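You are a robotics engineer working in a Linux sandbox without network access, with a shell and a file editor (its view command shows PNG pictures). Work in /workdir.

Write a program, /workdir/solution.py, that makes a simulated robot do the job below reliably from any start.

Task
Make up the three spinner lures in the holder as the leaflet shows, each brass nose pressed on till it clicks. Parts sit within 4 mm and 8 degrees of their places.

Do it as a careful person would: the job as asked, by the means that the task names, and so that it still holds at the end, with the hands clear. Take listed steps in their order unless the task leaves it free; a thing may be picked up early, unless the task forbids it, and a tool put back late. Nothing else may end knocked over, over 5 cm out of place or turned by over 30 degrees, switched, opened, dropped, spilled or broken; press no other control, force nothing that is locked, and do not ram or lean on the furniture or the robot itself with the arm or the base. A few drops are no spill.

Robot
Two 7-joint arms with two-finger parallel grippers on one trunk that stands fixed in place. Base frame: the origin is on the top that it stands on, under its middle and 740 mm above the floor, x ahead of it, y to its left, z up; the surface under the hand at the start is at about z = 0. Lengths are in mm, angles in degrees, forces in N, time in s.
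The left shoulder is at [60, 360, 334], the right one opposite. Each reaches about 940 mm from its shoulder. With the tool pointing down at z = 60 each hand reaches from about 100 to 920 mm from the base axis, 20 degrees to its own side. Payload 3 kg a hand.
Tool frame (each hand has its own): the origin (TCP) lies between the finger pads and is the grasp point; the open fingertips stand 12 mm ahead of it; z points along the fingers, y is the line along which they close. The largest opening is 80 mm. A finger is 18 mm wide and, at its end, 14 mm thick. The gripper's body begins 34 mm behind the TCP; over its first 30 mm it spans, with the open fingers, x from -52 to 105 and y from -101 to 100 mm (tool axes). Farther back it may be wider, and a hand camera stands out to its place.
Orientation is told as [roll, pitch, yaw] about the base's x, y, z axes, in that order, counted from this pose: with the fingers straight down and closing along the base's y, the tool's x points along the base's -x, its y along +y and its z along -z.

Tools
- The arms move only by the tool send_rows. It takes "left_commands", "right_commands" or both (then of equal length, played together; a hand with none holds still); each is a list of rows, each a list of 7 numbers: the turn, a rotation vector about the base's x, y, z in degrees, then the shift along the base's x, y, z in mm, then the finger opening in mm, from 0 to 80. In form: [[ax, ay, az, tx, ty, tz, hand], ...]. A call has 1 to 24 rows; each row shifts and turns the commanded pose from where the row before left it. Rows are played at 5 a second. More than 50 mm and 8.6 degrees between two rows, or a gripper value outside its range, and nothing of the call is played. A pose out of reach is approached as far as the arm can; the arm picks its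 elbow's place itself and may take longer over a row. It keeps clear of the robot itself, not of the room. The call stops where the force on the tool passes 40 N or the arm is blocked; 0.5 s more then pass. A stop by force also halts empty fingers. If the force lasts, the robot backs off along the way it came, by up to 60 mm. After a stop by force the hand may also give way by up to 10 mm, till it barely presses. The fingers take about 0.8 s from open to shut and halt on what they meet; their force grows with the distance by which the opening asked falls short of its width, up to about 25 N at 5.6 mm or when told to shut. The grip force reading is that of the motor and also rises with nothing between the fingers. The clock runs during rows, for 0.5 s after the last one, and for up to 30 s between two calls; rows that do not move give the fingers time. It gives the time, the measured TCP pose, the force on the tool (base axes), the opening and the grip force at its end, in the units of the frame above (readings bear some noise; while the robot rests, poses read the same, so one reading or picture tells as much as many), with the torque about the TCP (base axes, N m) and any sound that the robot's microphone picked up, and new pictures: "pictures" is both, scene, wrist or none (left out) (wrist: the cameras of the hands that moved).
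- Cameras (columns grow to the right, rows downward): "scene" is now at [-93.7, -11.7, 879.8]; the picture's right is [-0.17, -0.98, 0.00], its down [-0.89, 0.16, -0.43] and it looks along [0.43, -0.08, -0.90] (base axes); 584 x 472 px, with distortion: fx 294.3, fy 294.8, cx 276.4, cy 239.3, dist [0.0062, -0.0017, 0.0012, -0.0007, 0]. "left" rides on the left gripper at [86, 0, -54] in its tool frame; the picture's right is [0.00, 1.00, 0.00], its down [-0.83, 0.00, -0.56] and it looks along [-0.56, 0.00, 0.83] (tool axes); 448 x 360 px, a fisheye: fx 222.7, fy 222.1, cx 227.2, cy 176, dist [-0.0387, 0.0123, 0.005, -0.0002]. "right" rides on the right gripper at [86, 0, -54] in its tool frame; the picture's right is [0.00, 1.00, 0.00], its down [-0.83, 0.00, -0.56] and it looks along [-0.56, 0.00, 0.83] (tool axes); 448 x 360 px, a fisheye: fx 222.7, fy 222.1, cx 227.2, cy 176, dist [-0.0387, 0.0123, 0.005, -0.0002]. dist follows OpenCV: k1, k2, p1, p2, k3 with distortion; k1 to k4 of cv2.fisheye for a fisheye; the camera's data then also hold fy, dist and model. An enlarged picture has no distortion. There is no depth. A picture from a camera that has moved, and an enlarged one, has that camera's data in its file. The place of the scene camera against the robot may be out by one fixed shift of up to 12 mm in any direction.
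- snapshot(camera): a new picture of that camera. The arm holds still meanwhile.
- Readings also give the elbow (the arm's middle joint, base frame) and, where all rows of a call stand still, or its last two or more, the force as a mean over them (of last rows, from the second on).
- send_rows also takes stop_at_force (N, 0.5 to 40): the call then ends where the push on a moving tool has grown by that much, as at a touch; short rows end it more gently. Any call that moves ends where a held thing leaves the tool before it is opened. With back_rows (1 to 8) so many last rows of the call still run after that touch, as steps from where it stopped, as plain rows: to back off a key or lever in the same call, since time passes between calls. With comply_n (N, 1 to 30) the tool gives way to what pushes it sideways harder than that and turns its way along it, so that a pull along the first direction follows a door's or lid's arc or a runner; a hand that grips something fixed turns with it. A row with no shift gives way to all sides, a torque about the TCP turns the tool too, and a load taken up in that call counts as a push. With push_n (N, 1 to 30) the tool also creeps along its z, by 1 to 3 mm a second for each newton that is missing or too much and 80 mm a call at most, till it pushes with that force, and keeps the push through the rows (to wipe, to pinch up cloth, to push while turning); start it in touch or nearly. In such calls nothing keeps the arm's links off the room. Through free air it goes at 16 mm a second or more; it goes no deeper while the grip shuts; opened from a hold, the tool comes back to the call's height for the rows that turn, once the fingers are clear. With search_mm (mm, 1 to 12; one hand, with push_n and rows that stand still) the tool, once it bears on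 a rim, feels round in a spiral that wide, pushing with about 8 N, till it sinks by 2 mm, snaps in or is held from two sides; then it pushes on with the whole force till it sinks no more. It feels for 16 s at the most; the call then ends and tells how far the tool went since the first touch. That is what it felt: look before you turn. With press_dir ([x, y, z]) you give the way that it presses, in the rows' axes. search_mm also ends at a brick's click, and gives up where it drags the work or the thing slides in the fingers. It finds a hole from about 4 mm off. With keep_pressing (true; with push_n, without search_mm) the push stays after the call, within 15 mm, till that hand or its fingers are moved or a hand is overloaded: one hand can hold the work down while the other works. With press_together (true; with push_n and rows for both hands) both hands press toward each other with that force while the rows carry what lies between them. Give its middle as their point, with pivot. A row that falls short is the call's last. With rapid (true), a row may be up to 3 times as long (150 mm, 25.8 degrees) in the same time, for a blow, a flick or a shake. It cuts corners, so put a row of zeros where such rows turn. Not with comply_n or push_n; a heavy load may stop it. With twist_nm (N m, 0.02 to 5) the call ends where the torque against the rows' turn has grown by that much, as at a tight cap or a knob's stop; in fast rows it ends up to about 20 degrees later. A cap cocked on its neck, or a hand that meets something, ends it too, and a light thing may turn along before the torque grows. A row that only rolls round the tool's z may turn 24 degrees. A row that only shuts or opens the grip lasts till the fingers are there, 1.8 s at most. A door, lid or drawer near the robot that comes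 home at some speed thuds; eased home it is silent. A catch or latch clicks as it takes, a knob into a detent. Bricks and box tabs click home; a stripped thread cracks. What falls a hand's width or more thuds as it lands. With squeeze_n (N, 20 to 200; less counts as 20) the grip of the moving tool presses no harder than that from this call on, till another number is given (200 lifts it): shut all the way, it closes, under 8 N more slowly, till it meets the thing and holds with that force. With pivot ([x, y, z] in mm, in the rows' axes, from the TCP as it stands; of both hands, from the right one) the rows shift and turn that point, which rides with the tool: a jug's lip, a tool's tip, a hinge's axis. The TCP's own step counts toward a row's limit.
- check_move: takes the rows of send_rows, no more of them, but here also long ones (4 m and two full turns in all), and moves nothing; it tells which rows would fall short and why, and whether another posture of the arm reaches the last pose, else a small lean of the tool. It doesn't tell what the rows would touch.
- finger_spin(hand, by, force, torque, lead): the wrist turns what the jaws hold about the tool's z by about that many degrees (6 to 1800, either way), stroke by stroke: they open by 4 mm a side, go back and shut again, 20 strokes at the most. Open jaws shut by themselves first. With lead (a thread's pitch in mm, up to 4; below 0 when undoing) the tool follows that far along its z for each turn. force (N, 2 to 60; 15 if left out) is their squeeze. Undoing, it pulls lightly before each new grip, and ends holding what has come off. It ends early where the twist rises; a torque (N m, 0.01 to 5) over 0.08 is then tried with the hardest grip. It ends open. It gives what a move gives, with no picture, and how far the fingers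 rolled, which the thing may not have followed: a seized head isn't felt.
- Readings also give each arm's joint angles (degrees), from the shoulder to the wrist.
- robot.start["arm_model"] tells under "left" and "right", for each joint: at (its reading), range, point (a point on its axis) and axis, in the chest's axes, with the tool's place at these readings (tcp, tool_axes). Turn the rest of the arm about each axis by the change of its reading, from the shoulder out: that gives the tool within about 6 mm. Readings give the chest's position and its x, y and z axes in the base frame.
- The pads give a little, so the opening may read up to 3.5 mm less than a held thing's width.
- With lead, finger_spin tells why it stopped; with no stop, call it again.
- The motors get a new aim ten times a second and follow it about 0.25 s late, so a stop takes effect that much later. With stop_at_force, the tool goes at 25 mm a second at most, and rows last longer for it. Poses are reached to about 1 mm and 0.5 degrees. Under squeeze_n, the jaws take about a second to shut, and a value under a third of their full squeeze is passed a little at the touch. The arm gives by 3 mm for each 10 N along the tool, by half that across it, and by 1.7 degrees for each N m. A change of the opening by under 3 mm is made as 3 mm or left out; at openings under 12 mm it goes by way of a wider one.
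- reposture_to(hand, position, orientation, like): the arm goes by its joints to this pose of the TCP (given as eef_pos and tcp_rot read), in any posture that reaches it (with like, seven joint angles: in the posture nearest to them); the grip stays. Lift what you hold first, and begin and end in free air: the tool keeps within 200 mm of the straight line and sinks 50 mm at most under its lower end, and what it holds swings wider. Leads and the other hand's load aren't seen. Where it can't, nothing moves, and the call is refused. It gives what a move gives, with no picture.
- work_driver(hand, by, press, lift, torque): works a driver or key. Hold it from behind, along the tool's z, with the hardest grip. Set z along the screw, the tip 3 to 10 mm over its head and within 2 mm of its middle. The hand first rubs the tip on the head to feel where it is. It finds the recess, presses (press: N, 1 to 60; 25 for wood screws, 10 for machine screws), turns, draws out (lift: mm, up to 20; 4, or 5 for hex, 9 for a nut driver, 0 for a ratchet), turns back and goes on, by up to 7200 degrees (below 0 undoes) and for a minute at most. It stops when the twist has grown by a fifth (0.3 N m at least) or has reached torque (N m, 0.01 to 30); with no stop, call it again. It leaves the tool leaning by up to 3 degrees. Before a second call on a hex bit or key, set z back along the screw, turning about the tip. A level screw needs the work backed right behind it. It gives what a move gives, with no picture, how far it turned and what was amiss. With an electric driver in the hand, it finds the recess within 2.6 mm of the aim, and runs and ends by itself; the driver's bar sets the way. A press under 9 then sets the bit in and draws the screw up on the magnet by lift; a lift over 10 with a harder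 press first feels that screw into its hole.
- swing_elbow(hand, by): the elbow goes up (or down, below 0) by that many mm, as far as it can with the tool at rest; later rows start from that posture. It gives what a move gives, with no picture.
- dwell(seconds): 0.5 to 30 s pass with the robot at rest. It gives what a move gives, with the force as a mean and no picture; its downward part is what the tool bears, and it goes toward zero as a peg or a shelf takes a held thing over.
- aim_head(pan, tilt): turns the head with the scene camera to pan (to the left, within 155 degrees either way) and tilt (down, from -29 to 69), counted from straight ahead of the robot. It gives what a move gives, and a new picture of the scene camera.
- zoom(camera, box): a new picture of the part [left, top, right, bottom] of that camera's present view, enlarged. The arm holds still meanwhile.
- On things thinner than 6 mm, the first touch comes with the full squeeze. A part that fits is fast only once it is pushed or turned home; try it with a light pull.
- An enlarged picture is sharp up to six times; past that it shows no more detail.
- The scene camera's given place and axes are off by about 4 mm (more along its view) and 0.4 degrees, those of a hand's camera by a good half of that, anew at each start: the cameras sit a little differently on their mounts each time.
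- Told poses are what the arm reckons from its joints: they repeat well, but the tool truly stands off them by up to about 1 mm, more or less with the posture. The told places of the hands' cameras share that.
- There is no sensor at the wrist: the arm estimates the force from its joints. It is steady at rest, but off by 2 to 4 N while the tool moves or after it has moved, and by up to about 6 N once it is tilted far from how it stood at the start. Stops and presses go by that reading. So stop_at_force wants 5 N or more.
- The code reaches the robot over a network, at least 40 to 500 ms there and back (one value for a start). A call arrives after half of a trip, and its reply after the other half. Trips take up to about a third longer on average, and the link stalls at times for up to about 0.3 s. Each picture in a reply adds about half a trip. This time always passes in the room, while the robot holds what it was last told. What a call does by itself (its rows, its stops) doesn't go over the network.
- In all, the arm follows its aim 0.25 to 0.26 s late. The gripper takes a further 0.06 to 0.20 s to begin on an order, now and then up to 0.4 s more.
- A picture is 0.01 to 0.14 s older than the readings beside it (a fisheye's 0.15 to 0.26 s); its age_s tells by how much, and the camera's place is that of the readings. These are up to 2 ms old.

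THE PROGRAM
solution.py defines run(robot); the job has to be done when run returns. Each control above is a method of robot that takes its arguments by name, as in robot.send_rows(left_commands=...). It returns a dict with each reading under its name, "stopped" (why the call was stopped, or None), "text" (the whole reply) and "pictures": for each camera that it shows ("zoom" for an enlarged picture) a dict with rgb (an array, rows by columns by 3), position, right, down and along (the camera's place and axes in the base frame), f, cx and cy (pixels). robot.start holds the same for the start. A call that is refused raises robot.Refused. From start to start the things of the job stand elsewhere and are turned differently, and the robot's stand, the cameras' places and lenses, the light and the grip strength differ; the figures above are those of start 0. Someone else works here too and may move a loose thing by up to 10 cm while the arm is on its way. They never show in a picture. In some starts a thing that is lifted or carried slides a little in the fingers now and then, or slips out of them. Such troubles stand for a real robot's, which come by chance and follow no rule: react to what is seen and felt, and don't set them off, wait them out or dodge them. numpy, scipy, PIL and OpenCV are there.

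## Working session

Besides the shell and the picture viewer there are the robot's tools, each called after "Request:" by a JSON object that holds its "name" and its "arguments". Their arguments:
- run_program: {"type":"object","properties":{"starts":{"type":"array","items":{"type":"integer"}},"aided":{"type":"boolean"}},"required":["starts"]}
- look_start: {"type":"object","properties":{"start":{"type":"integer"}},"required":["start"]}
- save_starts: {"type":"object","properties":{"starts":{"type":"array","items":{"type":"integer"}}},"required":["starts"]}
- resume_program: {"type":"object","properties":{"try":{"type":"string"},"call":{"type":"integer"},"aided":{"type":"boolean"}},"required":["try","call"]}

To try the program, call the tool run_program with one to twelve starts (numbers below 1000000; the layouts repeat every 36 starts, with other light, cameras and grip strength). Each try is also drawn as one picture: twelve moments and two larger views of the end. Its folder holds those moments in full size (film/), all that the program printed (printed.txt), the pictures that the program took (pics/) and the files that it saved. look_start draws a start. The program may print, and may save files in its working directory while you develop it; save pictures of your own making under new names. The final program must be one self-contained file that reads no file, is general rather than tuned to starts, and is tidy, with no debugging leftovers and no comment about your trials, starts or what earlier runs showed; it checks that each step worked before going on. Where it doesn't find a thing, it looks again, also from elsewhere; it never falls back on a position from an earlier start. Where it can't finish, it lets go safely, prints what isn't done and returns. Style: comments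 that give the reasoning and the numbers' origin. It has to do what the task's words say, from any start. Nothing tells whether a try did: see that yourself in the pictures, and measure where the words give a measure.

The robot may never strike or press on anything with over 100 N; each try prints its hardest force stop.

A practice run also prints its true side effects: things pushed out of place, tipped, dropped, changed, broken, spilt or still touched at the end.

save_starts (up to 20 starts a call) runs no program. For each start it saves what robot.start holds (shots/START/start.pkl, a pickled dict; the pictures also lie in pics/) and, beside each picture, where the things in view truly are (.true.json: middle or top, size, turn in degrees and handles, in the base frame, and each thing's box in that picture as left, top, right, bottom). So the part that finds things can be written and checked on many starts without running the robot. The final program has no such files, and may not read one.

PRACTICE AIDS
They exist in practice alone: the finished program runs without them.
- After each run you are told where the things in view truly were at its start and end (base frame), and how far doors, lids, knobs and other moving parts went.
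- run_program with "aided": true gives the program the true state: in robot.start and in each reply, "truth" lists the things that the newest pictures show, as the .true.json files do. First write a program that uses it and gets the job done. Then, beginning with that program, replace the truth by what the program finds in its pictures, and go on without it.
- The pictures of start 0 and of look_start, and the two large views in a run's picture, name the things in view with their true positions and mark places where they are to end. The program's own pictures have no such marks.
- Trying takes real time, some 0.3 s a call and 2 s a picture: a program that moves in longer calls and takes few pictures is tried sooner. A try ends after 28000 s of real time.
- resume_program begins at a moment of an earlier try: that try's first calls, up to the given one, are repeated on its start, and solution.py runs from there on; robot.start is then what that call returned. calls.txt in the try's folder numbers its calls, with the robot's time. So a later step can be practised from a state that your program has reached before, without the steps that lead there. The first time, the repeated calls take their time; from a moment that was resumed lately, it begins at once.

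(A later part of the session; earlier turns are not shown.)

```bash
cd /workdir; ls runs | tail -5; cut -c1-230 runs/021_start146/log.txt | head -330 | tail -290
```

```text
020_start144
021_start146
021_start149
021_start152
021_start154
[202 347s]   entry [ 0.45 -0.37  0.  ] right [  60.   42.    1.   92.   -1.   46. -164.] tilt 0
[204 348s]   in hand yellow body share 0.73 at [388.74 259.9   38.5 ] tilt 0.2 yaw 15 | ('yellow lure body', array([-0.07, -1.09,  2.5 ]), 0) moved [-0.12  1.09 -2.8 ] gap 1.9 fitted
[209 358s]   let go at [387.8 261.5  73.9] F [0.8 0.6 4.6] gap 1.9 tilt 0 part [388.82 261.18   8.7 ] tilt 0
[215 365s]    upright yellow body share 0.90 at [389.51 261.77   7.11] tilt 0.2 yaw 15 | ('yellow lure body', array([ 0.37, -0.23,  1.11]), 0)
[215 365s] PRINT yellow lure: yellow body in place
[215 365s]  choose True (14.1, 'right cost 7 room 15.0 yaw -255 tilt 0 at [433.65 189.41  72.  ] q [ 56.  36.   0. 101.  -0.  43. -49.]') 1s
[221 376s]    up share 0.82
[221 376s]  inspect right nw [173. 441.] green body share 0.82 at [432.75 188.35   4.  ] tilt 0.0 yaw -0 | ('green lure body', array([-0.25, -1.65,  0.  ]), 0) 1s
[221 376s]  choose True (14.1, 'right cost 7 room 15.0 yaw -255 tilt 0 at [432.75 188.35  72.  ] q [ 56.  36.   0. 101.  -0.  43. -49.]') 1s
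[221 376s]  pick body 14.1 right cost 7 room 15.0 yaw -255 tilt 0 at [432.75 188.35  72.  ] q [ 56.  36.   0. 101.  -0.  43. -49.]
[229 390s]   gap 1.6 held [ 0.36 -0.   67.7 ]
[235 398s]   entry [ 0.37 -0.1   0.  ] right [  60.   33.    2.  107.   -1.   40. -162.] tilt 0
[237 399s]   in hand green body share 0.80 at [343.86 214.79  36.61] tilt 3.4 yaw 120 | ('green lure body', array([ 0.86, -0.41,  0.53]), 0) moved [-2.88  1.26 -0.38] gap 1.6 fitted
[242 409s]   let go at [344.9 219.7  73.8] F [0.8 0.4 0.9] gap 1.6 tilt 3 part [346.22 218.78   6.42] tilt 0
[248 415s]    upright green body share 0.86 at [346.55 218.82   6.09] tilt 0.2 yaw 120 | ('green lure body', array([ 0.42, -1.19,  0.09]), 0)
[248 415s] PRINT green lure: green body in place
[248 415s]  choose True (14.1, 'right cost 7 room 15.0 yaw -15 tilt 0 at [421.81 138.44  72.  ] q [ 54.  29.   0. 113.  -0.  38.  69.]') 2s
[255 431s]    up share 0.86
[255 431s]  inspect right nw [200. 396.] blue body share 0.86 at [421.39 138.64   4.  ] tilt 0.0 yaw 0 | ('blue lure body', array([-0.61, -0.36,  0.  ]), 0) 2s
[255 431s]  choose True (14.1, 'right cost 7 room 15.0 yaw -15 tilt 0 at [421.39 138.64  72.  ] q [ 54.  29.   0. 113.  -0.  38.  69.]') 1s
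[255 431s]  pick body 14.1 right cost 7 room 15.0 yaw -15 tilt 0 at [421.39 138.64  72.  ] q [ 54.  29.   0. 113.  -0.  38.  69.]
[263 444s]   gap 1.6 held [-0.6  -0.03 68.3 ]
[270 456s]   entry [ 0.18 -0.04  0.  ] right [  64.   26.    0.  120.   -0.   34. -161.] tilt -0
[272 457s]   in hand blue body share 0.72 at [302.63 172.9   35.54] tilt 2.3 yaw -120 | ('blue lure body', array([-0.1 , -1.82,  0.5 ]), 0) moved [-1.57  0.85 -0.22] gap 1.6 fitted
[277 467s]   let go at [305.2 178.   74.2] F [-0.8 -0.1  0.7] gap 1.6 tilt -0 part [303.73 175.2    6.14] tilt 2
[283 473s]    upright blue body share 0.79 at [304.72 175.91   7.1 ] tilt 0.2 yaw -120 | ('blue lure body', array([ 0.57, -1.14,  1.1 ]), 0)
[283 473s] PRINT blue lure: blue body in place
[283 473s]  choose True (27.6, 'right cost 17 room 12.2 yaw -240 tilt 24 at [261.75 -63.31  16.12] q [ 60.  12.   0. 152. -38.  35. -24.]') 3s
[291 488s]  inspect right nw [230. 140.] red big bead share 0.87 at [261.31 -63.38   0.  ] tilt 0.0 yaw 120 | ('big red bead', array([-0.69, -1.38,  0.  ]), 0) 2s
[291 488s]  choose True (27.6, 'right cost 17 room 12.7 yaw -240 tilt 24 at [261.31 -63.38  16.12] q [ 60.  12.   0. 152. -38.  35. -24.]') 3s
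[291 488s]  pick big bead 27.6 right cost 17 room 12.7 yaw -240 tilt 24 at [261.31 -63.38  16.12] q [ 60.  12.   0. 152. -38.  35. -24.]
[297 503s]   gap 14.4 held [-6.32 -0.   14.48]
[306 513s]    up share 0.7
[306 513s]   entry [-0.48  0.72 72.  ] right [57. 50.  1. 74. 24. 66. 60.] tilt 24
[308 514s]   in hand red big bead share 0.57 at [388.6  259.78 108.91] tilt 0.8 yaw -15 | ('big red bead', array([-1.49, -0.18,  0.91]), 0) moved [ 0.34 -0.59 -1.17] gap 14.4 fitted
[312 525s]   let go at [387.3 262.5  66.2] F [ 0.1  0.8 -0.1] gap 14.4 tilt 24 part [387.3  261.88  51.61] tilt 1
[318 532s]    upright red big bead share 0.88 at [387.5  261.56  46.6 ] tilt 0.5 yaw -15 | ('big red bead', array([-1.44, -0.47,  0.6 ]), 0)
[318 532s] PRINT yellow lure: red big bead in place
[318 532s]  choose True (27.6, 'left cost 14 room 15.0 yaw -165 tilt -24 at [421.88 411.95  16.12] q [  -9.   16.    0.  145.    4.   43. -177.]') 1s
[328 550s]  inspect left nw [  7. 590.] orange big bead share 0.91 at [422.27 411.9    0.  ] tilt 0.0 yaw 3 | ('big orange bead', array([ 1.27, -0.1 ,  0.  ]), 0) 1s
[328 550s]  choose True (27.6, 'left cost 14 room 15.0 yaw -165 tilt -24 at [422.27 411.9   16.12] q [  -9.   16.    0.  145.    4.   43. -177.]') 0s
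[328 550s]  pick big bead 27.6 left cost 14 room 15.0 yaw -165 tilt -24 at [422.27 411.9   16.12] q [  -9.   16.    0.  145.    4.   43. -177.]
[336 564s]   gap 14.7 held [ 6.29  0.   15.48]
[344 572s]    up share 0.78
[344 572s]   entry [ 1.    1.43 72.  ] left [  28.   -2.    2.  155.   -1.   51. -182.] tilt -24
[346 573s]   in hand orange big bead share 0.64 at [346.39 218.96 107.94] tilt 3.5 yaw -45 | ('big orange bead', array([ 1.04,  0.19, -0.08]), 0) moved [-0.09 -0.68 -0.09] gap 14.7 fitted
[349 582s]   let go at [348.1 219.1  77.5] F [-0.8 -2.4  1.2] gap 14.7 tilt -28 part [347.52 220.37  60.98] tilt 0
[355 589s]    upright orange big bead share 0.83 at [346.26 219.79  46.  ] tilt 1.6 yaw -44 | ('big orange bead', array([ 0.45, -0.24, -0.  ]), 0)
[355 589s] PRINT green lure: orange big bead in place
[355 589s]  choose True (27.6, 'right cost 11 room 15.0 yaw 60 tilt 12 at [305.55 -43.3   15.11] q [ 52.  15.  -0. 147.  -3.  29.  -5.]') 1s
[364 605s]  inspect right nw [247. 185.] pink big bead share 0.96 at [304.62 -43.8    0.  ] tilt 0.0 yaw -0 | ('big pink bead', array([-0.38, -1.8 ,  0.  ]), 0) 2s
[364 605s]  choose True (27.6, 'right cost 11 room 15.0 yaw 45 tilt 12 at [304.62 -43.8   15.11] q [ 52.  15.  -0. 147.   3.  29.   4.]') 1s
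[364 605s]  pick big bead 27.6 right cost 11 room 15.0 yaw 45 tilt 12 at [304.62 -43.8   15.11] q [ 52.  15.  -0. 147.   3.  29.   4.]
[372 620s]   gap 15.4 held [-2.28 -0.01 15.15]
[377 626s]    up share 0.79
[377 626s]   entry [ 0.5  -0.49 72.  ] right [ 63.  22.   4. 124. -23.  35. -80.] tilt 12
[379 628s]   in hand pink big bead share 0.64 at [303.05 173.61 109.95] tilt 1.3 yaw 120 | ('big pink bead', array([ 1.2 , -1.44,  1.95]), 0) moved [ 0.19  1.22 -1.95] gap 15.4 fitted
[384 640s]   let go at [303.2 176.6  67.1] F [-0.5  1.2  0. ] gap 15.4 tilt 12 part [303.35 175.31  53.75] tilt 1
[390 647s]    upright pink big bead share 0.85 at [304.54 175.64  46.56] tilt 1.0 yaw 121 | ('big pink bead', array([ 0.42, -1.35,  0.56]), 0)
[390 647s] PRINT blue lure: pink big bead in place
[390 647s]  choose False (54.6, 'right cost 23 room 15.0 yaw -36 tilt 0 at [559.66 182.41  13.5 ] q [47. 55. -0. 76.  0. 49. 83.]') 1s
[396 658s]  inspect right nw [267. 525.] gold propeller share 0.83 at [558.76 181.97   0.  ] tilt 0.0 yaw 54 | ('gold propeller', array([-0.24, -0.03,  0.  ]), 0) 2s
[396 658s]  choose False (54.6, 'right cost 22 room 15.0 yaw -36 tilt 0 at [558.76 181.97  13.5 ] q [47. 54. -0. 77.  0. 49. 83.]') 0s
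[396 658s]  pick propeller 54.6 right cost 22 room 15.0 yaw -36 tilt 0 at [558.76 181.97  13.5 ] q [47. 54. -0. 77.  0. 49. 83.]
[404 673s]   gap 42.6 held [ 0.72  0.01 12.8 ]
[410 685s]   let go at [142.1 142.2  13.4] F [-1.2  1.6  0.1] gap 42.6 tilt 0 part [141.74 141.55   0.6 ] tilt 0
[417 694s]  inspect right nw [  0. 200.] gold propeller share 0.84 at [141.04 140.57   0.  ] tilt 0.0 yaw 150 | ('gold propeller', array([-0.96, -0.43,  0.  ]), 0) 3s
[417 694s]  choose True (22.8, 'right cost 22 room 15.0 yaw -210 tilt 0 at [141.04 140.57  13.5 ] q [ 80.  24.   0. 135.  -0.  21. -69.]') 0s
[422 702s]  inspect right nw [  0. 199.] gold propeller share 0.83 at [141.66 140.01   0.  ] tilt 0.0 yaw 151 | ('gold propeller', array([-0.34, -0.99,  0.  ]), 0) 2s
[422 702s]  choose True (22.8, 'right cost 21 room 15.0 yaw -209 tilt 0 at [141.66 140.01  13.5 ] q [ 80.  24.   0. 135.  -0.  21. -70.]') 0s
[422 702s]  pick propeller 22.8 right cost 21 room 15.0 yaw -209 tilt 0 at [141.66 140.01  13.5 ] q [ 80.  24.   0. 135.  -0.  21. -70.]
[430 718s]   gap 10.6 held [ 0.09 -0.02 12.6 ]
[438 727s]    up share 0.84
[438 727s]   entry [ 0.39  0.32 72.  ] right [  59.   40.    2.   91.   -2.   48. -164.] tilt -0
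[440 728s]   in hand gold propeller share 0.76 at [389.09 260.14 109.05] tilt 0.1 yaw -135 | ('gold propeller', array([1.09, 0.15, 1.05]), 0) moved [-0.05  0.79 -1.25] gap 10.6 fitted
[445 740s]   let go at [388.8 262.   72.5] F [-0.8  0.7  0.7] gap 10.6 tilt -0 part [389.39 261.44  61.15] tilt 0
[451 746s]    upright gold propeller share 0.64 at [388.61 260.02  59.96] tilt 0.5 yaw -135 | ('gold propeller', array([-0.39, -0.93, -0.04]), 0)
[451 746s] PRINT yellow lure: gold propeller in place
[451 746s]  choose False (54.6, 'right cost 39 room 8.6 yaw -13 tilt 0 at [361.48 -56.57  13.5 ] q [ 45.  16.   0. 150.  -0.  14.  59.]') 1s
[460 762s]  inspect right nw [296. 216.] silver propeller share 0.78 at [360.28 -55.15   0.  ] tilt 0.0 yaw 77 | ('silver propeller', array([-0.72, -0.15,  0.  ]), 0) 3s
[460 762s]  choose False (54.6, 'right cost 35 room 6.5 yaw -13 tilt 12 at [360.28 -55.15  15.11] q [ 45.  17.  -0. 145.  24.  26.  36.]') 0s
[460 762s]  pick propeller 54.6 right cost 35 room 6.5 yaw -13 tilt 12 at [360.28 -55.15  15.11] q [ 45.  17.  -0. 145.  24.  26.  36.]
[468 778s]   gap 42.6 held [-3.36 -0.01 15.24]
[474 789s]   let go at [141.1 141.2  16. ] F [ 0.5  0.9 -0.7] gap 42.6 tilt 12 part [141.23 141.26   0.4 ] tilt 0
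[481 799s]  inspect right nw [ -0. 200.] silver propeller share 0.75 at [141.61 140.81   0.  ] tilt 0.0 yaw 120 | ('silver propeller', array([-0.39, -1.19,  0.  ]), 0) 4s
[481 799s]  choose True (22.8, 'right cost 23 room 15.0 yaw -240 tilt 0 at [141.61 140.81  13.5 ] q [ 81.  24.  -0. 135.   0.  21. -40.]') 0s
[486 808s]  inspect right nw [  1. 200.] silver propeller share 0.71 at [142.18 140.02   0.  ] tilt 0.0 yaw -60 | ('silver propeller', array([ 0.18, -1.98,  0.  ]), 0) 2s
[486 808s]  choose True (22.8, 'right cost 23 room 15.0 yaw -240 tilt 0 at [142.18 140.02  13.5 ] q [ 81.  24.  -0. 135.   0.  21. -40.]') 0s
[486 808s]  pick propeller 22.8 right cost 23 room 15.0 yaw -240 tilt 0 at [142.18 140.02  13.5 ] q [ 81.  24.  -0. 135.   0.  21. -40.]
[494 822s]   gap 10.6 held [ 0.25  0.01 14.2 ]
[494 822s]    travel: no clear way for the right arm [ 78.  24.   2. 135.  -3.  21. -38.] [  64.   32.    0.  106.    0.   42. -162.]
[494 822s]    travel: no clear way for the right arm [ 78.  24.   2. 135.  -3.  21. -38.] [ 64.  32.   0. 105.  -0.  43.  18.]
[494 822s]    travel: no clear way for the right arm [ 78.  24.   2. 135.  -3.  21. -38.] [  64.   32.    0.  106.    0.   42. -162.]
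[494 822s]    travel: no clear way for the right arm [ 78.  24.   2. 135.  -3.  21. -38.] [ 64.  32.   0. 105.  -0.  43.  18.]
[494 822s] PRINT no arm finds a way there
[498 832s]   let go at [140.7 141.4  14.8] F [ 0.7 -0.1  0. ] gap 10.6 tilt 1 part [141.08 141.39   0.6 ] tilt 0
[505 843s]  inspect right nw [ -0. 200.] silver propeller share 0.75 at [139.16 139.66   0.  ] tilt 0.0 yaw 1 | ('silver propeller', array([-0.84, -1.34,  0.  ]), 0) 4s
[505 843s]  choose True (22.8, 'right cost 16 room 15.0 yaw 1 tilt 24 at [139.16 139.66  16.12] q [ 77.  26.  -0. 128.  39.  39.  42.]') 0s
[510 851s]  inspect right nw [ -0. 197.] silver propeller share 0.80 at [138.45 140.29   0.  ] tilt 0.0 yaw -0 | ('silver propeller', array([-1.55, -0.71,  0.  ]), 0) 3s
[510 851s]  choose True (22.8, 'right cost 16 room 15.0 yaw -0 tilt 24 at [138.45 140.29  16.12] q [ 77.  26.  -0. 129.  40.  38.  43.]') 0s
[510 851s]  pick propeller 22.8 right cost 16 room 15.0 yaw -0 tilt 24 at [138.45 140.29  16.12] q [ 77.  26.  -0. 129.  40.  38.  43.]
[516 864s]   gap 10.6 held [-6.64 -0.   14.67]
[524 873s]    up share 0.72
[524 873s]   entry [-0.6  -0.26 72.  ] right [62. 46.  2. 77.  6. 80. 16.] tilt 24
[526 874s]   in hand silver propeller share 0.68 at [345.89 218.18 107.02] tilt 0.6 yaw 45 | ('silver propeller', array([-0.15, -0.86, -0.98]), 0) moved [-0.2  -0.71  0.76] gap 10.6 fitted
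[530 884s]   let go at [344.8 218.8  88.3] F [ 0.5  1.5 -0.4] gap 10.6 tilt 24 part [345.29 218.28  71.42] tilt 1
[536 890s]    upright silver propeller share 0.57 at [345.24 218.51  60.9 ] tilt 0.6 yaw 45 | ('silver propeller', array([-0.73, -1.53,  0.9 ]), 0)
[536 890s] PRINT green lure: silver propeller in place
[536 890s]  choose False (16.8, 'left cost 79 room 5.3 yaw -202 tilt 50 at [404.34 337.2   16.11] q [ -3.   9.   0. 166. 154.  46.   3.]') 1s
[545 917s]  inspect left nw [ 54. 527.] gold propeller share 0.84 at [410.64 334.86   0.  ] tilt 0.0 yaw -21 | ('gold propeller', array([0.64, 0.86, 0.  ]), 0) 110s
[545 917s]  choose False (16.8, 'left cost 80 room 5.3 yaw -201 tilt 50 at [403.74 337.57  16.11] q [ -3.   9.   0. 166. 154.  46.   3.]') 0s
[545 917s]  pick propeller 16.8 left cost 80 room 5.3 yaw -201 tilt 50 at [403.74 337.57  16.11] q [ -3.   9.   0. 166. 154.  46.   3.]
[551 939s]   gap 10.6 held [-7.67  0.01 16.06]
[551 939s]    travel: no clear way for the left arm [ -3.  10.   1. 166. 154.  46.   2.] [  21.   25.   -0.  133. -123.   29.  -26.]
[554 946s]   let go at [404.2 337.6  16.8] F [-0.7 -1.1 -1.9] gap 10.6 tilt 50 part [411.04 334.93   0.59] tilt 0
[562 960s]  inspect left nw [ 54. 527.] gold propeller share 0.84 at [411.28 335.02   0.  ] tilt 0.0 yaw 158 | ('gold propeller', array([0.28, 0.02, 0.  ]), 0) 3s
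[562 960s]  choose False (16.8, 'left cost 80 room 5.1 yaw -202 tilt 50 at [404.39 337.75  16.11] q [ -3.   9.   0. 166. 154.  46.   3.]') 0s
[568 972s]  inspect left nw [ 54. 528.] gold propeller share 0.83 at [410.95 335.56   0.  ] tilt 0.0 yaw -21 | ('gold propeller', array([-0.05,  0.56,  0.  ]), 0) 2s
[568 972s]  choose False (16.8, 'left cost 80 room 5.3 yaw -201 tilt 50 at [404.05 338.26  16.11] q [ -3.   9.   0. 166. 154.  46.   3.]') 0s
[568 972s]  pick propeller 16.8 left cost 80 room 5.3 yaw -201 tilt 50 at [404.05 338.26  16.11] q [ -3.   9.   0. 166. 154.  46.   3.]
[574 986s]   gap 10.2 held [-7.73 -0.01 16.3 ]
[574 986s]    travel: no clear way for the left arm [ -4.  10.   1. 166. 154.  46.   3.] [ 44.  21.  -0. 141.  85.  44.  26.]
[574 986s]    travel: no clear way for the left arm [ -4.  10.   1. 166. 154.  46.   3.] [  21.   25.   -0.  133. -123.   29.  -26.]
[578 997s]   let go at [412.1 417.1  16.8] F [-1.   0.1  3.2] gap 10.2 tilt 50 part [410.16 409.86   0.39] tilt 0
[585 1009s]  inspect left nw [  0. 580.] gold propeller share 0.84 at [411.01 410.11   0.  ] tilt 0.0 yaw 75 | ('gold propeller', array([0.01, 0.11, 0.  ]), 0) 4s
[585 1009s]  choose True (22.8, 'left cost 20 room 15.0 yaw -105 tilt 24 at [411.01 410.11  16.12] q [ -9.  10.  -0. 157. -83.  22. -33.]') 0s
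< truncated lines 133-182 >
[692 1219s]  choose True (18.8, 'right cost 49 room 3.8 yaw -210 tilt -12 at [190.14 267.92  15.11] q [ 77.  39.  -0. 107.  22.  32. -91.]') 3s
[692 1219s]  pick small bead 18.8 right cost 49 room 3.8 yaw -210 tilt -12 at [190.14 267.92  15.11] q [ 77.  39.  -0. 107.  22.  32. -91.]
[692 1219s]    travel: the right arm refused a move: it found no way there; nothing moved [ 70.  42.   0. 101.  48.  41.  62.] [ 77.  39.  -0. 107.  22.  32. -91.]
[692 1219s] PRINT no arm finds a way there
[693 1224s]  choose False (18.8, 'right cost 68 room 3.7 yaw -255 tilt -30 at [194.64 262.05  16.39] q [  82.   37.   -0.  113.   81.   12. -101.]') 4s
[698 1234s]  inspect right nw [-51. 325.] white small bead share 0.98 at [193.43 266.16   0.  ] tilt 0.0 yaw 0 | ('small white bead', array([-1.57,  0.16, -0.5 ]), 0) 1s
[698 1234s]  choose False (18.8, 'right cost 71 room 3.4 yaw -255 tilt -30 at [194.47 262.3   16.39] q [  82.   37.   -0.  113.   81.   11. -101.]') 2s
[698 1234s]  pick small bead 18.8 right cost 71 room 3.4 yaw -255 tilt -30 at [194.47 262.3   16.39] q [  82.   37.   -0.  113.   81.   11. -101.]
[698 1234s]    travel: no clear way for the right arm [ 71.  39.   1. 108.  57.  31.  68.] [  82.   37.   -0.  113.   81.   11. -101.]
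[698 1234s] PRINT no arm finds a way there
[699 1240s]  choose True (24.8, 'right cost 20 room 5.0 yaw -225 tilt 0 at [193.43 266.16  13.5 ] q [ 78.  39.   0. 106.  -0.  35. -57.]') 5s
[704 1250s]  inspect right nw [-51. 325.] white small bead share 0.98 at [193.46 266.17   0.  ] tilt 0.0 yaw 0 | ('small white bead', array([-1.54,  0.17, -0.5 ]), 0) 1s
[704 1250s]  choose True (24.8, 'right cost 20 room 5.1 yaw -225 tilt 0 at [193.46 266.17  13.5 ] q [ 78.  39.   0. 106.  -0.  35. -57.]') 2s
[704 1250s]  pick small bead 24.8 right cost 20 room 5.1 yaw -225 tilt 0 at [193.46 266.17  13.5 ] q [ 78.  39.   0. 106.  -0.  35. -57.]
[704 1250s]    travel: no clear way for the right arm [ 72.  39.   0. 108.  57.  32.  67.] [ 78.  39.   0. 106.  -0.  35. -57.]
[704 1250s] PRINT no arm finds a way there
[705 1255s]  choose True (18.8, 'right cost 61 room 2.6 yaw -195 tilt -12 at [189.59 267.2   15.11] q [  77.   39.   -0.  105.   20.   37. -105.]') 5s
[710 1266s]  inspect right nw [-51. 325.] white small bead share 0.99 at [193.41 266.1    0.  ] tilt 0.0 yaw 0 | ('small white bead', array([-1.59,  0.1 , -0.5 ]), 0) 1s
[710 1266s]  choose True (18.8, 'right cost 62 room 2.6 yaw -195 tilt -12 at [189.55 267.14  15.11] q [  77.   39.   -0.  105.   20.   37. -105.]') 2s
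[710 1266s]  pick small bead 18.8 right cost 62 room 2.6 yaw -195 tilt -12 at [189.55 267.14  15.11] q [  77.   39.   -0.  105.   20.   37. -105.]
[710 1266s]    travel: no clear way for the right arm [ 71.  39.   2. 108.  56.  31.  68.] [  77.   39.   -0.  105.   20.   37. -105.]
[710 1266s] PRINT no arm finds a way there
[711 1272s]  choose True (18.8, 'right cost 41 room 5.5 yaw -225 tilt -12 at [190.58 268.93  15.11] q [ 78.  38.  -1. 109.  23.  28. -77.]') 5s
[716 1283s]  inspect right nw [-51. 325.] white small bead share 0.99 at [193.47 266.08   0.  ] tilt 0.0 yaw 1 | ('small white bead', array([-1.53,  0.08, -0.5 ]), 0) 1s
[716 1283s]  choose True (18.8, 'right cost 42 room 5.4 yaw -225 tilt -12 at [190.64 268.91  15.11] q [ 78.  38.  -1. 109.  23.  28. -77.]') 2s
[716 1283s]  pick small bead 18.8 right cost 42 room 5.4 yaw -225 tilt -12 at [190.64 268.91  15.11] q [ 78.  38.  -1. 109.  23.  28. -77.]
[716 1283s]    travel: no clear way for the right arm [ 71.  39.   1. 108.  57.  31.  68.] [ 78.  38.  -1. 109.  23.  28. -77.]
[716 1283s] PRINT no arm finds a way there
[717 1288s]  choose True (18.8, 'right cost 83 room 1.6 yaw -195 tilt 0 at [197.33 265.04  13.5 ] q [ 77.  39.   0. 106.  -0.  35. -87.]') 5s
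[722 1298s]  inspect right nw [-51. 325.] white small bead share 0.97 at [193.28 266.15   0.  ] tilt 0.0 yaw 1 | ('small white bead', array([-1.72,  0.15, -0.5 ]), 0) 1s
[722 1298s]  choose True (24.8, 'right cost 20 room 4.9 yaw -225 tilt 0 at [193.28 266.15  13.5 ] q [ 78.  39.   0. 106.  -0.  35. -57.]') 2s
[722 1298s]  pick small bead 24.8 right cost 20 room 4.9 yaw -225 tilt 0 at [193.28 266.15  13.5 ] q [ 78.  39.   0. 106.  -0.  35. -57.]
[722 1298s]    travel: no clear way for the right arm [ 71.  39.   1. 108.  57.  31.  68.] [ 78.  39.   0. 106.  -0.  35. -57.]
[722 1298s] PRINT no arm finds a way there
[723 1303s]  choose True (24.8, 'left cost 15 room 15.0 yaw -135 tilt -24 at [615.97 455.67  16.12] q [ -13.   37.   -0.  106.   15.   59. -158.]') 1s
[732 1322s]  inspect left nw [113. 758.] yellow small bead share 0.97 at [615.38 454.87   0.  ] tilt 0.0 yaw -0 | ('small yellow bead', array([ 0.38, -0.13, -0.5 ]), 0) 1s
[732 1322s]  choose True (24.8, 'left cost 15 room 15.0 yaw -135 tilt -24 at [615.38 454.87  16.12] q [ -13.   37.   -0.  106.   15.   58. -158.]') 1s
[732 1322s]  pick small bead 24.8 left cost 15 room 15.0 yaw -135 tilt -24 at [615.38 454.87  16.12] q [ -13.   37.   -0.  106.   15.   58. -158.]
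[740 1338s]   gap 11.5 held [ 6.63 -0.   14.89]
[746 1346s]    up share 0.89
[746 1346s]   entry [ 1.14  0.49 72.  ] left [  35.   -4.    6.  157.   -1.   51. -183.] tilt -24
[748 1348s]   in hand yellow small bead share 0.71 at [304.81 176.13 108.29] tilt 2.2 yaw -90 | ('small yellow bead', array([-0.34,  0.28, -0.22]), 0) moved [-0.06 -0.38 -0.07] gap 11.5 fitted
[753 1359s]   let go at [304.1 176.3  87.2] F [-1.1 -2.2  1.3] gap 11.5 tilt -24 part [304.51 176.43  70.99] tilt 2
[759 1366s]    upright yellow small bead share 0.75 at [304.87 176.25  69.89] tilt 0.5 yaw -90 | ('small yellow bead', array([ 0.82,  0.26, -0.61]), 0)
[759 1366s] PRINT blue lure: yellow small bead in place
[759 1366s]  choose False (np.float64(38.849999999999994), 'right cost 30 room 15.0 yaw -58 tilt 0 at [370.62   4.67  13.5 ] q [ 57.  21.  -6. 140.   7.  19. 103.]') 1s
[769 1387s]  inspect right nw [258. 262.] brass nose share 0.83 at [359.12  -1.07   6.34] tilt 90.0 yaw 121 | ('brass nose', array([-0.43, -1.06, -0.66]), 90) 3s
[769 1387s]  choose False (24.7, 'right cost 24 room 6.0 yaw 31 tilt 0 at [368.93   4.93  13.5 ] q [ 49.  21.   1. 141.  -1.  18.  19.]') 1s
[769 1387s]  pick nose 24.7 right cost 24 room 6.0 yaw 31 tilt 0 at [368.93   4.93  13.5 ] q [ 49.  21.   1. 141.  -1.  18.  19.]
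[775 1403s]   gap 12.5 held [11.64  0.02  7.14]
[778 1429s]   let go at [325.7 -41.5  13.6] F [-1.3  0.9 -1.5] gap 12.5 tilt -0 part [325.63 -53.13   6.44] tilt 90
[785 1440s]  inspect right nw [260. 200.] brass nose share 0.80 at [327.91 -54.17   6.34] tilt 90.0 yaw -179 | ('brass nose', array([-0.25, -1.74,  0.34]), 89) 3s
[785 1440s]  choose False (24.7, 'right cost 32 room 7.0 yaw -89 tilt -24 at [327.77 -42.67  16.12] q [  48.   20.    6.  138.  -24.   44. -197.]') 1s
[791 1453s]  inspect right nw [263. 201.] brass nose share 0.73 at [328.26 -53.98   6.35] tilt 90.0 yaw 0 | ('brass nose', array([ 0.21, -1.56,  0.35]), 89) 2s
[791 1453s]  choose False (24.7, 'right cost 35 room 5.8 yaw -90 tilt -24 at [328.21 -42.48  16.12] q [  48.   20.    6.  138.  -23.   44. -197.]') 0s
[791 1453s]  pick nose 24.7 right cost 35 room 5.8 yaw -90 tilt -24 at [328.21 -42.48  16.12] q [  48.   20.    6.  138.  -23.   44. -197.]
[799 1469s]   gap 12.2 held [-6.26  0.01 13.68]
[805 1488s]    stopped: stopped in row 11 (right hand): the force on the tool changed by as much as was asked; the [('right', [325.5, -43.6, 16.2], [-0.9, 0.7, 0.0])]
[805 1488s]   let go at [325.5 -43.6  16.2] F [-0.9  0.7  0. ] gap 12.2 tilt -24 part [322.58 -32.7    6.25] tilt 90
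[815 1504s]  inspect right nw [260. 200.] brass nose share 0.85 at [323.34 -35.43   6.33] tilt 90.0 yaw -166 | ('brass nose', array([ 0.57, -0.46,  0.33]), 89) 3s
[815 1504s]  choose False (24.7, 'right cost 23 room 10.9 yaw -256 tilt -24 at [326.11 -46.59  16.12] q [  52.   15.    0.  149.   88.   19. -137.]') 1s
[820 1511s]  inspect right nw [263. 198.] brass nose share 0.81 at [323.54 -35.62   6.33] tilt 90.0 yaw -166 | ('brass nose', array([ 0.81, -0.64,  0.33]), 89) 2s
[820 1511s]  choose False (24.7, 'right cost 23 room 10.8 yaw -256 tilt -24 at [326.34 -46.77  16.12] q [  52.   15.    0.  149.   88.   19. -137.]') 1s
[820 1511s]  pick nose 24.7 right cost 23 room 10.8 yaw -256 tilt -24 at [326.34 -46.77  16.12] q [  52.   15.    0.  149.   88.   19. -137.]
[830 1533s]   gap 12.2 held [-6.79 -0.02 13.74]
[833 1546s]   let go at [326.  -43.9  16.6] F [-0.3  1.4 -0.5] gap 12.2 tilt -24 part [323.03 -32.47   6.83] tilt 90
[842 1563s]  inspect right nw [260. 200.] brass nose share 0.83 at [322.43 -31.93   6.33] tilt 90.0 yaw -164 | ('brass nose', array([ 0.07, -0.86,  0.33]), 89) 5s
[842 1563s]  choose False (24.7, 'right cost 20 room 15.0 yaw -254 tilt -24 at [325.55 -43.    16.12] q [  52.   15.    0.  148.   86.   19. -137.]') 1s
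[847 1572s]  inspect right nw [260. 200.] brass nose share 0.79 at [323.02 -31.7    6.33] tilt 90.0 yaw -165 | ('brass nose', array([ 0.47, -0.67,  0.33]), 89) 2s
[847 1572s]  choose False (24.7, 'right cost 20 room 14.3 yaw -255 tilt -24 at [325.98 -42.81  16.12] q [  52.   15.    0.  148.   87.   19. -137.]') 1s
[847 1572s]  pick nose 24.7 right cost 20 room 14.3 yaw -255 tilt -24 at [325.98 -42.81  16.12] q [  52.   15.    0.  148.   87.   19. -137.]
[855 1591s]   gap 12.2 held [-6.8  -0.02 13.39]
[858 1602s]   let go at [325.7 -43.7  16. ] F [-0.6  0.4 -0.9] gap 12.2 tilt -24 part [322.7  -32.43   6.53] tilt 90
[868 1617s]  inspect right nw [260. 200.] brass nose share 0.86 at [322.85 -32.24   6.33] tilt 90.0 yaw -166 | ('brass nose', array([ 0.  , -0.29,  0.33]), 89) 3s
[868 1617s]  choose False (24.7, 'right cost 21 room 13.2 yaw -256 tilt -24 at [325.55 -43.42  16.12] q [  52.   15.    0.  148.   88.   18. -137.]') 1s
[873 1625s]  inspect right nw [260. 200.] brass nose share 0.83 at [322.82 -32.6    6.34] tilt 90.0 yaw -165 | ('brass nose', array([ 0.28, -0.57,  0.34]), 89) 2s
[873 1625s]  choose False (24.7, 'right cost 20 room 13.9 yaw -255 tilt -24 at [325.78 -43.71  16.12] q [  52.   15.    0.  149.   87.   19. -137.]') 0s
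[873 1625s]  pick nose 24.7 right cost 20 room 13.9 yaw -255 tilt -24 at [325.78 -43.71  16.12] q [  52.   15.    0.  149.   87.   19. -137.]
[881 1643s]   gap 12.2 held [-6.69 -0.04 13.23]
[884 1654s]   let go at [325.6 -43.5  16. ] F [-0.2  1.2 -0.4] gap 12.2 tilt -24 part [322.63 -32.4    6.64] tilt 90
[894 1670s]  inspect right nw [260. 200.] brass nose share 0.84 at [322.76 -32.22   6.33] tilt 90.0 yaw -167 | ('brass nose', array([-0.11, -0.27,  0.33]), 89) 4s
[894 1670s]  choose False (24.7, 'right cost 21 room 13.2 yaw -257 tilt -24 at [325.44 -43.4   16.12] q [  52.   15.    0.  148.   88.   18. -137.]') 1s
[899 1679s]  inspect right nw [260. 200.] brass nose share 0.78 at [322.1  -32.6    6.33] tilt 90.0 yaw -165 | ('brass nose', array([-0.54, -0.59,  0.33]), 89) 2s
[899 1679s]  choose False (24.7, 'right cost 20 room 14.1 yaw -255 tilt -24 at [324.98 -43.73  16.12] q [  52.   15.    0.  149.   87.   19. -137.]') 0s
[899 1679s]  pick nose 24.7 right cost 20 room 14.1 yaw -255 tilt -24 at [324.98 -43.73  16.12] q [  52.   15.    0.  149.   87.   19. -137.]
[907 1697s]   gap 12.2 held [-6.64 -0.04 13.54]
[910 1711s]   let go at [325.9 -43.8  16.4] F [-1.   1.5 -0.1] gap 12.2 tilt -24 part [322.98 -32.6    6.73] tilt 90
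[920 1727s]  inspect right nw [260. 200.] brass nose share 0.83 at [323.39 -32.26   6.33] tilt 90.0 yaw -167 | ('brass nose', array([ 0.49, -1.32,  0.33]), 90) 3s
[920 1727s]  choose False (24.7, 'right cost 22 room 12.6 yaw -257 tilt -24 at [326.04 -43.45  16.12] q [  52.   15.    0.  148.   88.   18. -137.]') 1s
[925 1735s]  inspect right nw [260. 200.] brass nose share 0.79 at [322.8  -32.38   6.34] tilt 90.0 yaw 15 | ('brass nose', array([ 0.17, -1.37,  0.34]), 90) 3s
[925 1735s]  choose False (24.7, 'right cost 21 room 13.8 yaw -255 tilt -24 at [325.69 -43.51  16.12] q [  52.   15.    0.  149.   87.   19. -137.]') 0s
[925 1735s]  pick nose 24.7 right cost 21 room 13.8 yaw -255 tilt -24 at [325.69 -43.51  16.12] q [  52.   15.    0.  149.   87.   19. -137.]
[934 1754s]   gap 12.2 held [-6.28 -0.01 13.92]
[937 1769s]   let go at [325.5 -43.1  16.7] F [-1.1  0.6 -1.4] gap 12.2 tilt -24 part [322.49 -32.11   6.54] tilt 90
[947 1785s]  inspect right nw [260. 200.] brass nose share 0.84 at [322.61 -31.9    6.34] tilt 90.0 yaw -166 | ('brass nose', array([-0.13, -0.92,  0.34]), 90) 3s
[947 1785s]  choose False (24.7, 'right cost 21 room 13.9 yaw -256 tilt -24 at [325.4  -43.05  16.12] q [  52.   15.    0.  148.   88.   19. -137.]') 1s
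[952 1793s]  inspect right nw [260. 200.] brass nose share 0.82 at [322.24 -32.04   6.34] tilt 90.0 yaw 16 | ('brass nose', array([-0.1 , -0.95,  0.34]), 90) 2s
[952 1793s]  choose False (24.7, 'right cost 20 room 15.0 yaw -254 tilt -24 at [325.37 -43.1   16.12] q [  52.   15.    0.  149.   86.   19. -137.]') 1s
[952 1793s]  pick nose 24.7 right cost 20 room 15.0 yaw -254 tilt -24 at [325.37 -43.1   16.12] q [  52.   15.    0.  149.   86.   19. -137.]
[962 1814s]   gap 12.2 held [-7.47  0.02 13.88]
[965 1829s]   let go at [325.6 -44.4  16.2] F [-1.2  0.2  0.6] gap 12.2 tilt -24 part [322.34 -32.38   6.54] tilt 90
[975 1846s]  inspect right nw [260. 200.] brass nose share 0.85 at [322.29 -32.1    6.33] tilt 90.0 yaw -166 | ('brass nose', array([-0.45, -1.13,  0.33]), 89) 4s
[975 1846s]  choose False (24.7, 'right cost 21 room 14.0 yaw -256 tilt -24 at [325.08 -43.26  16.12] q [  52.   15.    0.  149.   88.   19. -137.]') 1s
[980 1854s]  inspect right nw [260. 200.] brass nose share 0.80 at [322.72 -32.31   6.33] tilt 90.0 yaw -165 | ('brass nose', array([ 0.14, -1.29,  0.33]), 89) 2s
[980 1854s]  choose False (24.7, 'right cost 20 room 14.0 yaw -255 tilt -24 at [325.65 -43.43  16.12] q [  52.   15.    0.  149.   87.   19. -137.]') 1s
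[980 1854s]  pick nose 24.7 right cost 20 room 14.0 yaw -255 tilt -24 at [325.65 -43.43  16.12] q [  52.   15.    0.  149.   87.   19. -137.]
[990 1875s]   gap 12.2 held [-6.29 -0.03 13.21]
[993 1890s]   let go at [325.6 -43.3  16.2] F [-1.3  1.4  0.1] gap 12.2 tilt -24 part [322.79 -32.51   6.73] tilt 90
[1003 1907s]  inspect right nw [260. 200.] brass nose share 0.85 at [322.7  -32.15   6.33] tilt 90.0 yaw -166 | ('brass nose', array([-0.04, -1.17,  0.33]), 89) 4s
[1003 1907s]  choose False (24.7, 'right cost 21 room 13.7 yaw -256 tilt -24 at [325.5  -43.3   16.12] q [  52.   15.    0.  148.   88.   19. -137.]') 1s
[1008 1917s]  inspect right nw [260. 200.] brass nose share 0.78 at [322.91 -32.18   6.33] tilt 90.0 yaw -167 | ('brass nose', array([-0.07, -1.26,  0.33]), 89) 3s
[1008 1917s]  choose False (24.7, 'right cost 22 room 12.8 yaw -257 tilt -24 at [325.5  -43.39  16.12] q [  52.   15.    0.  148.   89.   18. -137.]') 1s
[1008 1917s]  pick nose 24.7 right cost 22 room 12.8 yaw -257 tilt -24 at [325.5  -43.39  16.12] q [  52.   15.    0.  148.   89.   18. -137.]
[1017 1937s]   gap 12.2 held [-6.42 -0.04 13.9 ]
```

```bash
cd /workdir; for s in 146 149 152 154; do echo == $s; ls -la --time-style=full-iso runs/021_start$s | head -12; tail -2 runs/021_start$s/log.txt | cut -c1-200; done; nproc; free -g
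```

```text
== 146
total 46148
drwxr-xr-x  4 agent agent     4096 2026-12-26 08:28:39.319822010 +0000 .
drwxr-xr-x 48 agent agent     4096 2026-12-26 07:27:35.711986538 +0000 ..
-rw-r--r--  1 agent agent    25763 1970-01-01 00:00:00.000000000 +0000 calls.txt
drwxr-xr-x  2 agent agent     4096 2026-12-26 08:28:39.071822021 +0000 film
-rw-r--r--  1 agent agent  1219211 1970-01-01 00:00:00.000000000 +0000 film.png
-rw-r--r--  1 agent agent    46223 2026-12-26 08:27:16.595825725 +0000 log.txt
drwxr-xr-x  2 agent agent    20480 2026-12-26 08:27:06.887826161 +0000 pics
-rw-r--r--  1 agent agent      279 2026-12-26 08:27:16.539825727 +0000 printed.txt
-rw-r--r--  1 agent agent 45811272 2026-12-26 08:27:16.595825725 +0000 save.pkl
-rw-r--r--  1 agent agent   100900 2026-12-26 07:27:31.587398261 +0000 solution.py
[1151 2240s] CAP
[1151 2240s] cpu 599
== 149
total 52548
drwxr-xr-x  4 agent agent     4096 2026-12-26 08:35:51.255802612 +0000 .
drwxr-xr-x 48 agent agent     4096 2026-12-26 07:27:35.711986538 +0000 ..
-rw-r--r--  1 agent agent    25652 1970-01-01 00:00:00.000000000 +0000 calls.txt
drwxr-xr-x  2 agent agent     4096 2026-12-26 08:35:51.099802619 +0000 film
-rw-r--r--  1 agent agent  1179838 1970-01-01 00:00:00.000000000 +0000 film.png
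-rw-r--r--  1 agent agent    44970 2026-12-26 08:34:47.475805476 +0000 log.txt
drwxr-xr-x  2 agent agent    20480 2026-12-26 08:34:47.399805480 +0000 pics
-rw-r--r--  1 agent agent      154 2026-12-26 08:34:47.415805479 +0000 printed.txt
-rw-r--r--  1 agent agent 52406212 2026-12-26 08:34:47.475805476 +0000 save.pkl
-rw-r--r--  1 agent agent   100900 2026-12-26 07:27:32.369640649 +0000 solution.py
[1151 2575s] CAP
[1151 2575s] cpu 825
== 152
total 180
drwxr-xr-x  4 agent agent   4096 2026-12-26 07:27:36.635986497 +0000 .
drwxr-xr-x 48 agent agent   4096 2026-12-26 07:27:35.711986538 +0000 ..
drwxr-xr-x  2 agent agent  36864 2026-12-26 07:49:16.791928108 +0000 .link
-rw-r--r--  1 agent agent  13560 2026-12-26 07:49:02.935928731 +0000 log.txt
drwxr-xr-x  2 agent agent  12288 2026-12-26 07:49:16.791081325 +0000 pics
-rw-r--r--  1 agent agent    370 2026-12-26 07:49:00.279928850 +0000 printed.txt
-rw-r--r--  1 agent agent 100900 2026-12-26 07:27:35.719098830 +0000 solution.py
[530 872s] PRINT no room to take the silver propeller
[531 876s] SURVEY
== 154
total 172
drwxr-xr-x  4 agent agent   4096 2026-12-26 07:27:36.383986508 +0000 .
drwxr-xr-x 48 agent agent   4096 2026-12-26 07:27:35.711986538 +0000 ..
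drwxr-xr-x  2 agent agent  32768 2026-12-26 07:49:29.715927528 +0000 .link
-rw-r--r--  1 agent agent  14779 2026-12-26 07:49:19.215927999 +0000 log.txt
drwxr-xr-x  2 agent agent  12288 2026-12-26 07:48:39.215414308 +0000 pics
-rw-r--r--  1 agent agent      0 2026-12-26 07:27:35.895986530 +0000 printed.txt
-rw-r--r--  1 agent agent 100900 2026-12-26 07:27:35.368874804 +0000 solution.py
[474 902s]   gap 42.5 held [ 2.02 -0.18 11.64]
[478 912s]   let go at [381.8 -14.5  15.7] F [ 0.5 -0.1 -0.4] gap 42.5 tilt -12 part [382.3  -14.39   3.89] tilt 2
2
               total        used        free      shared  buff/cache   available
Mem:               3           0           3           0           0           3
Swap:              0           0           0
```

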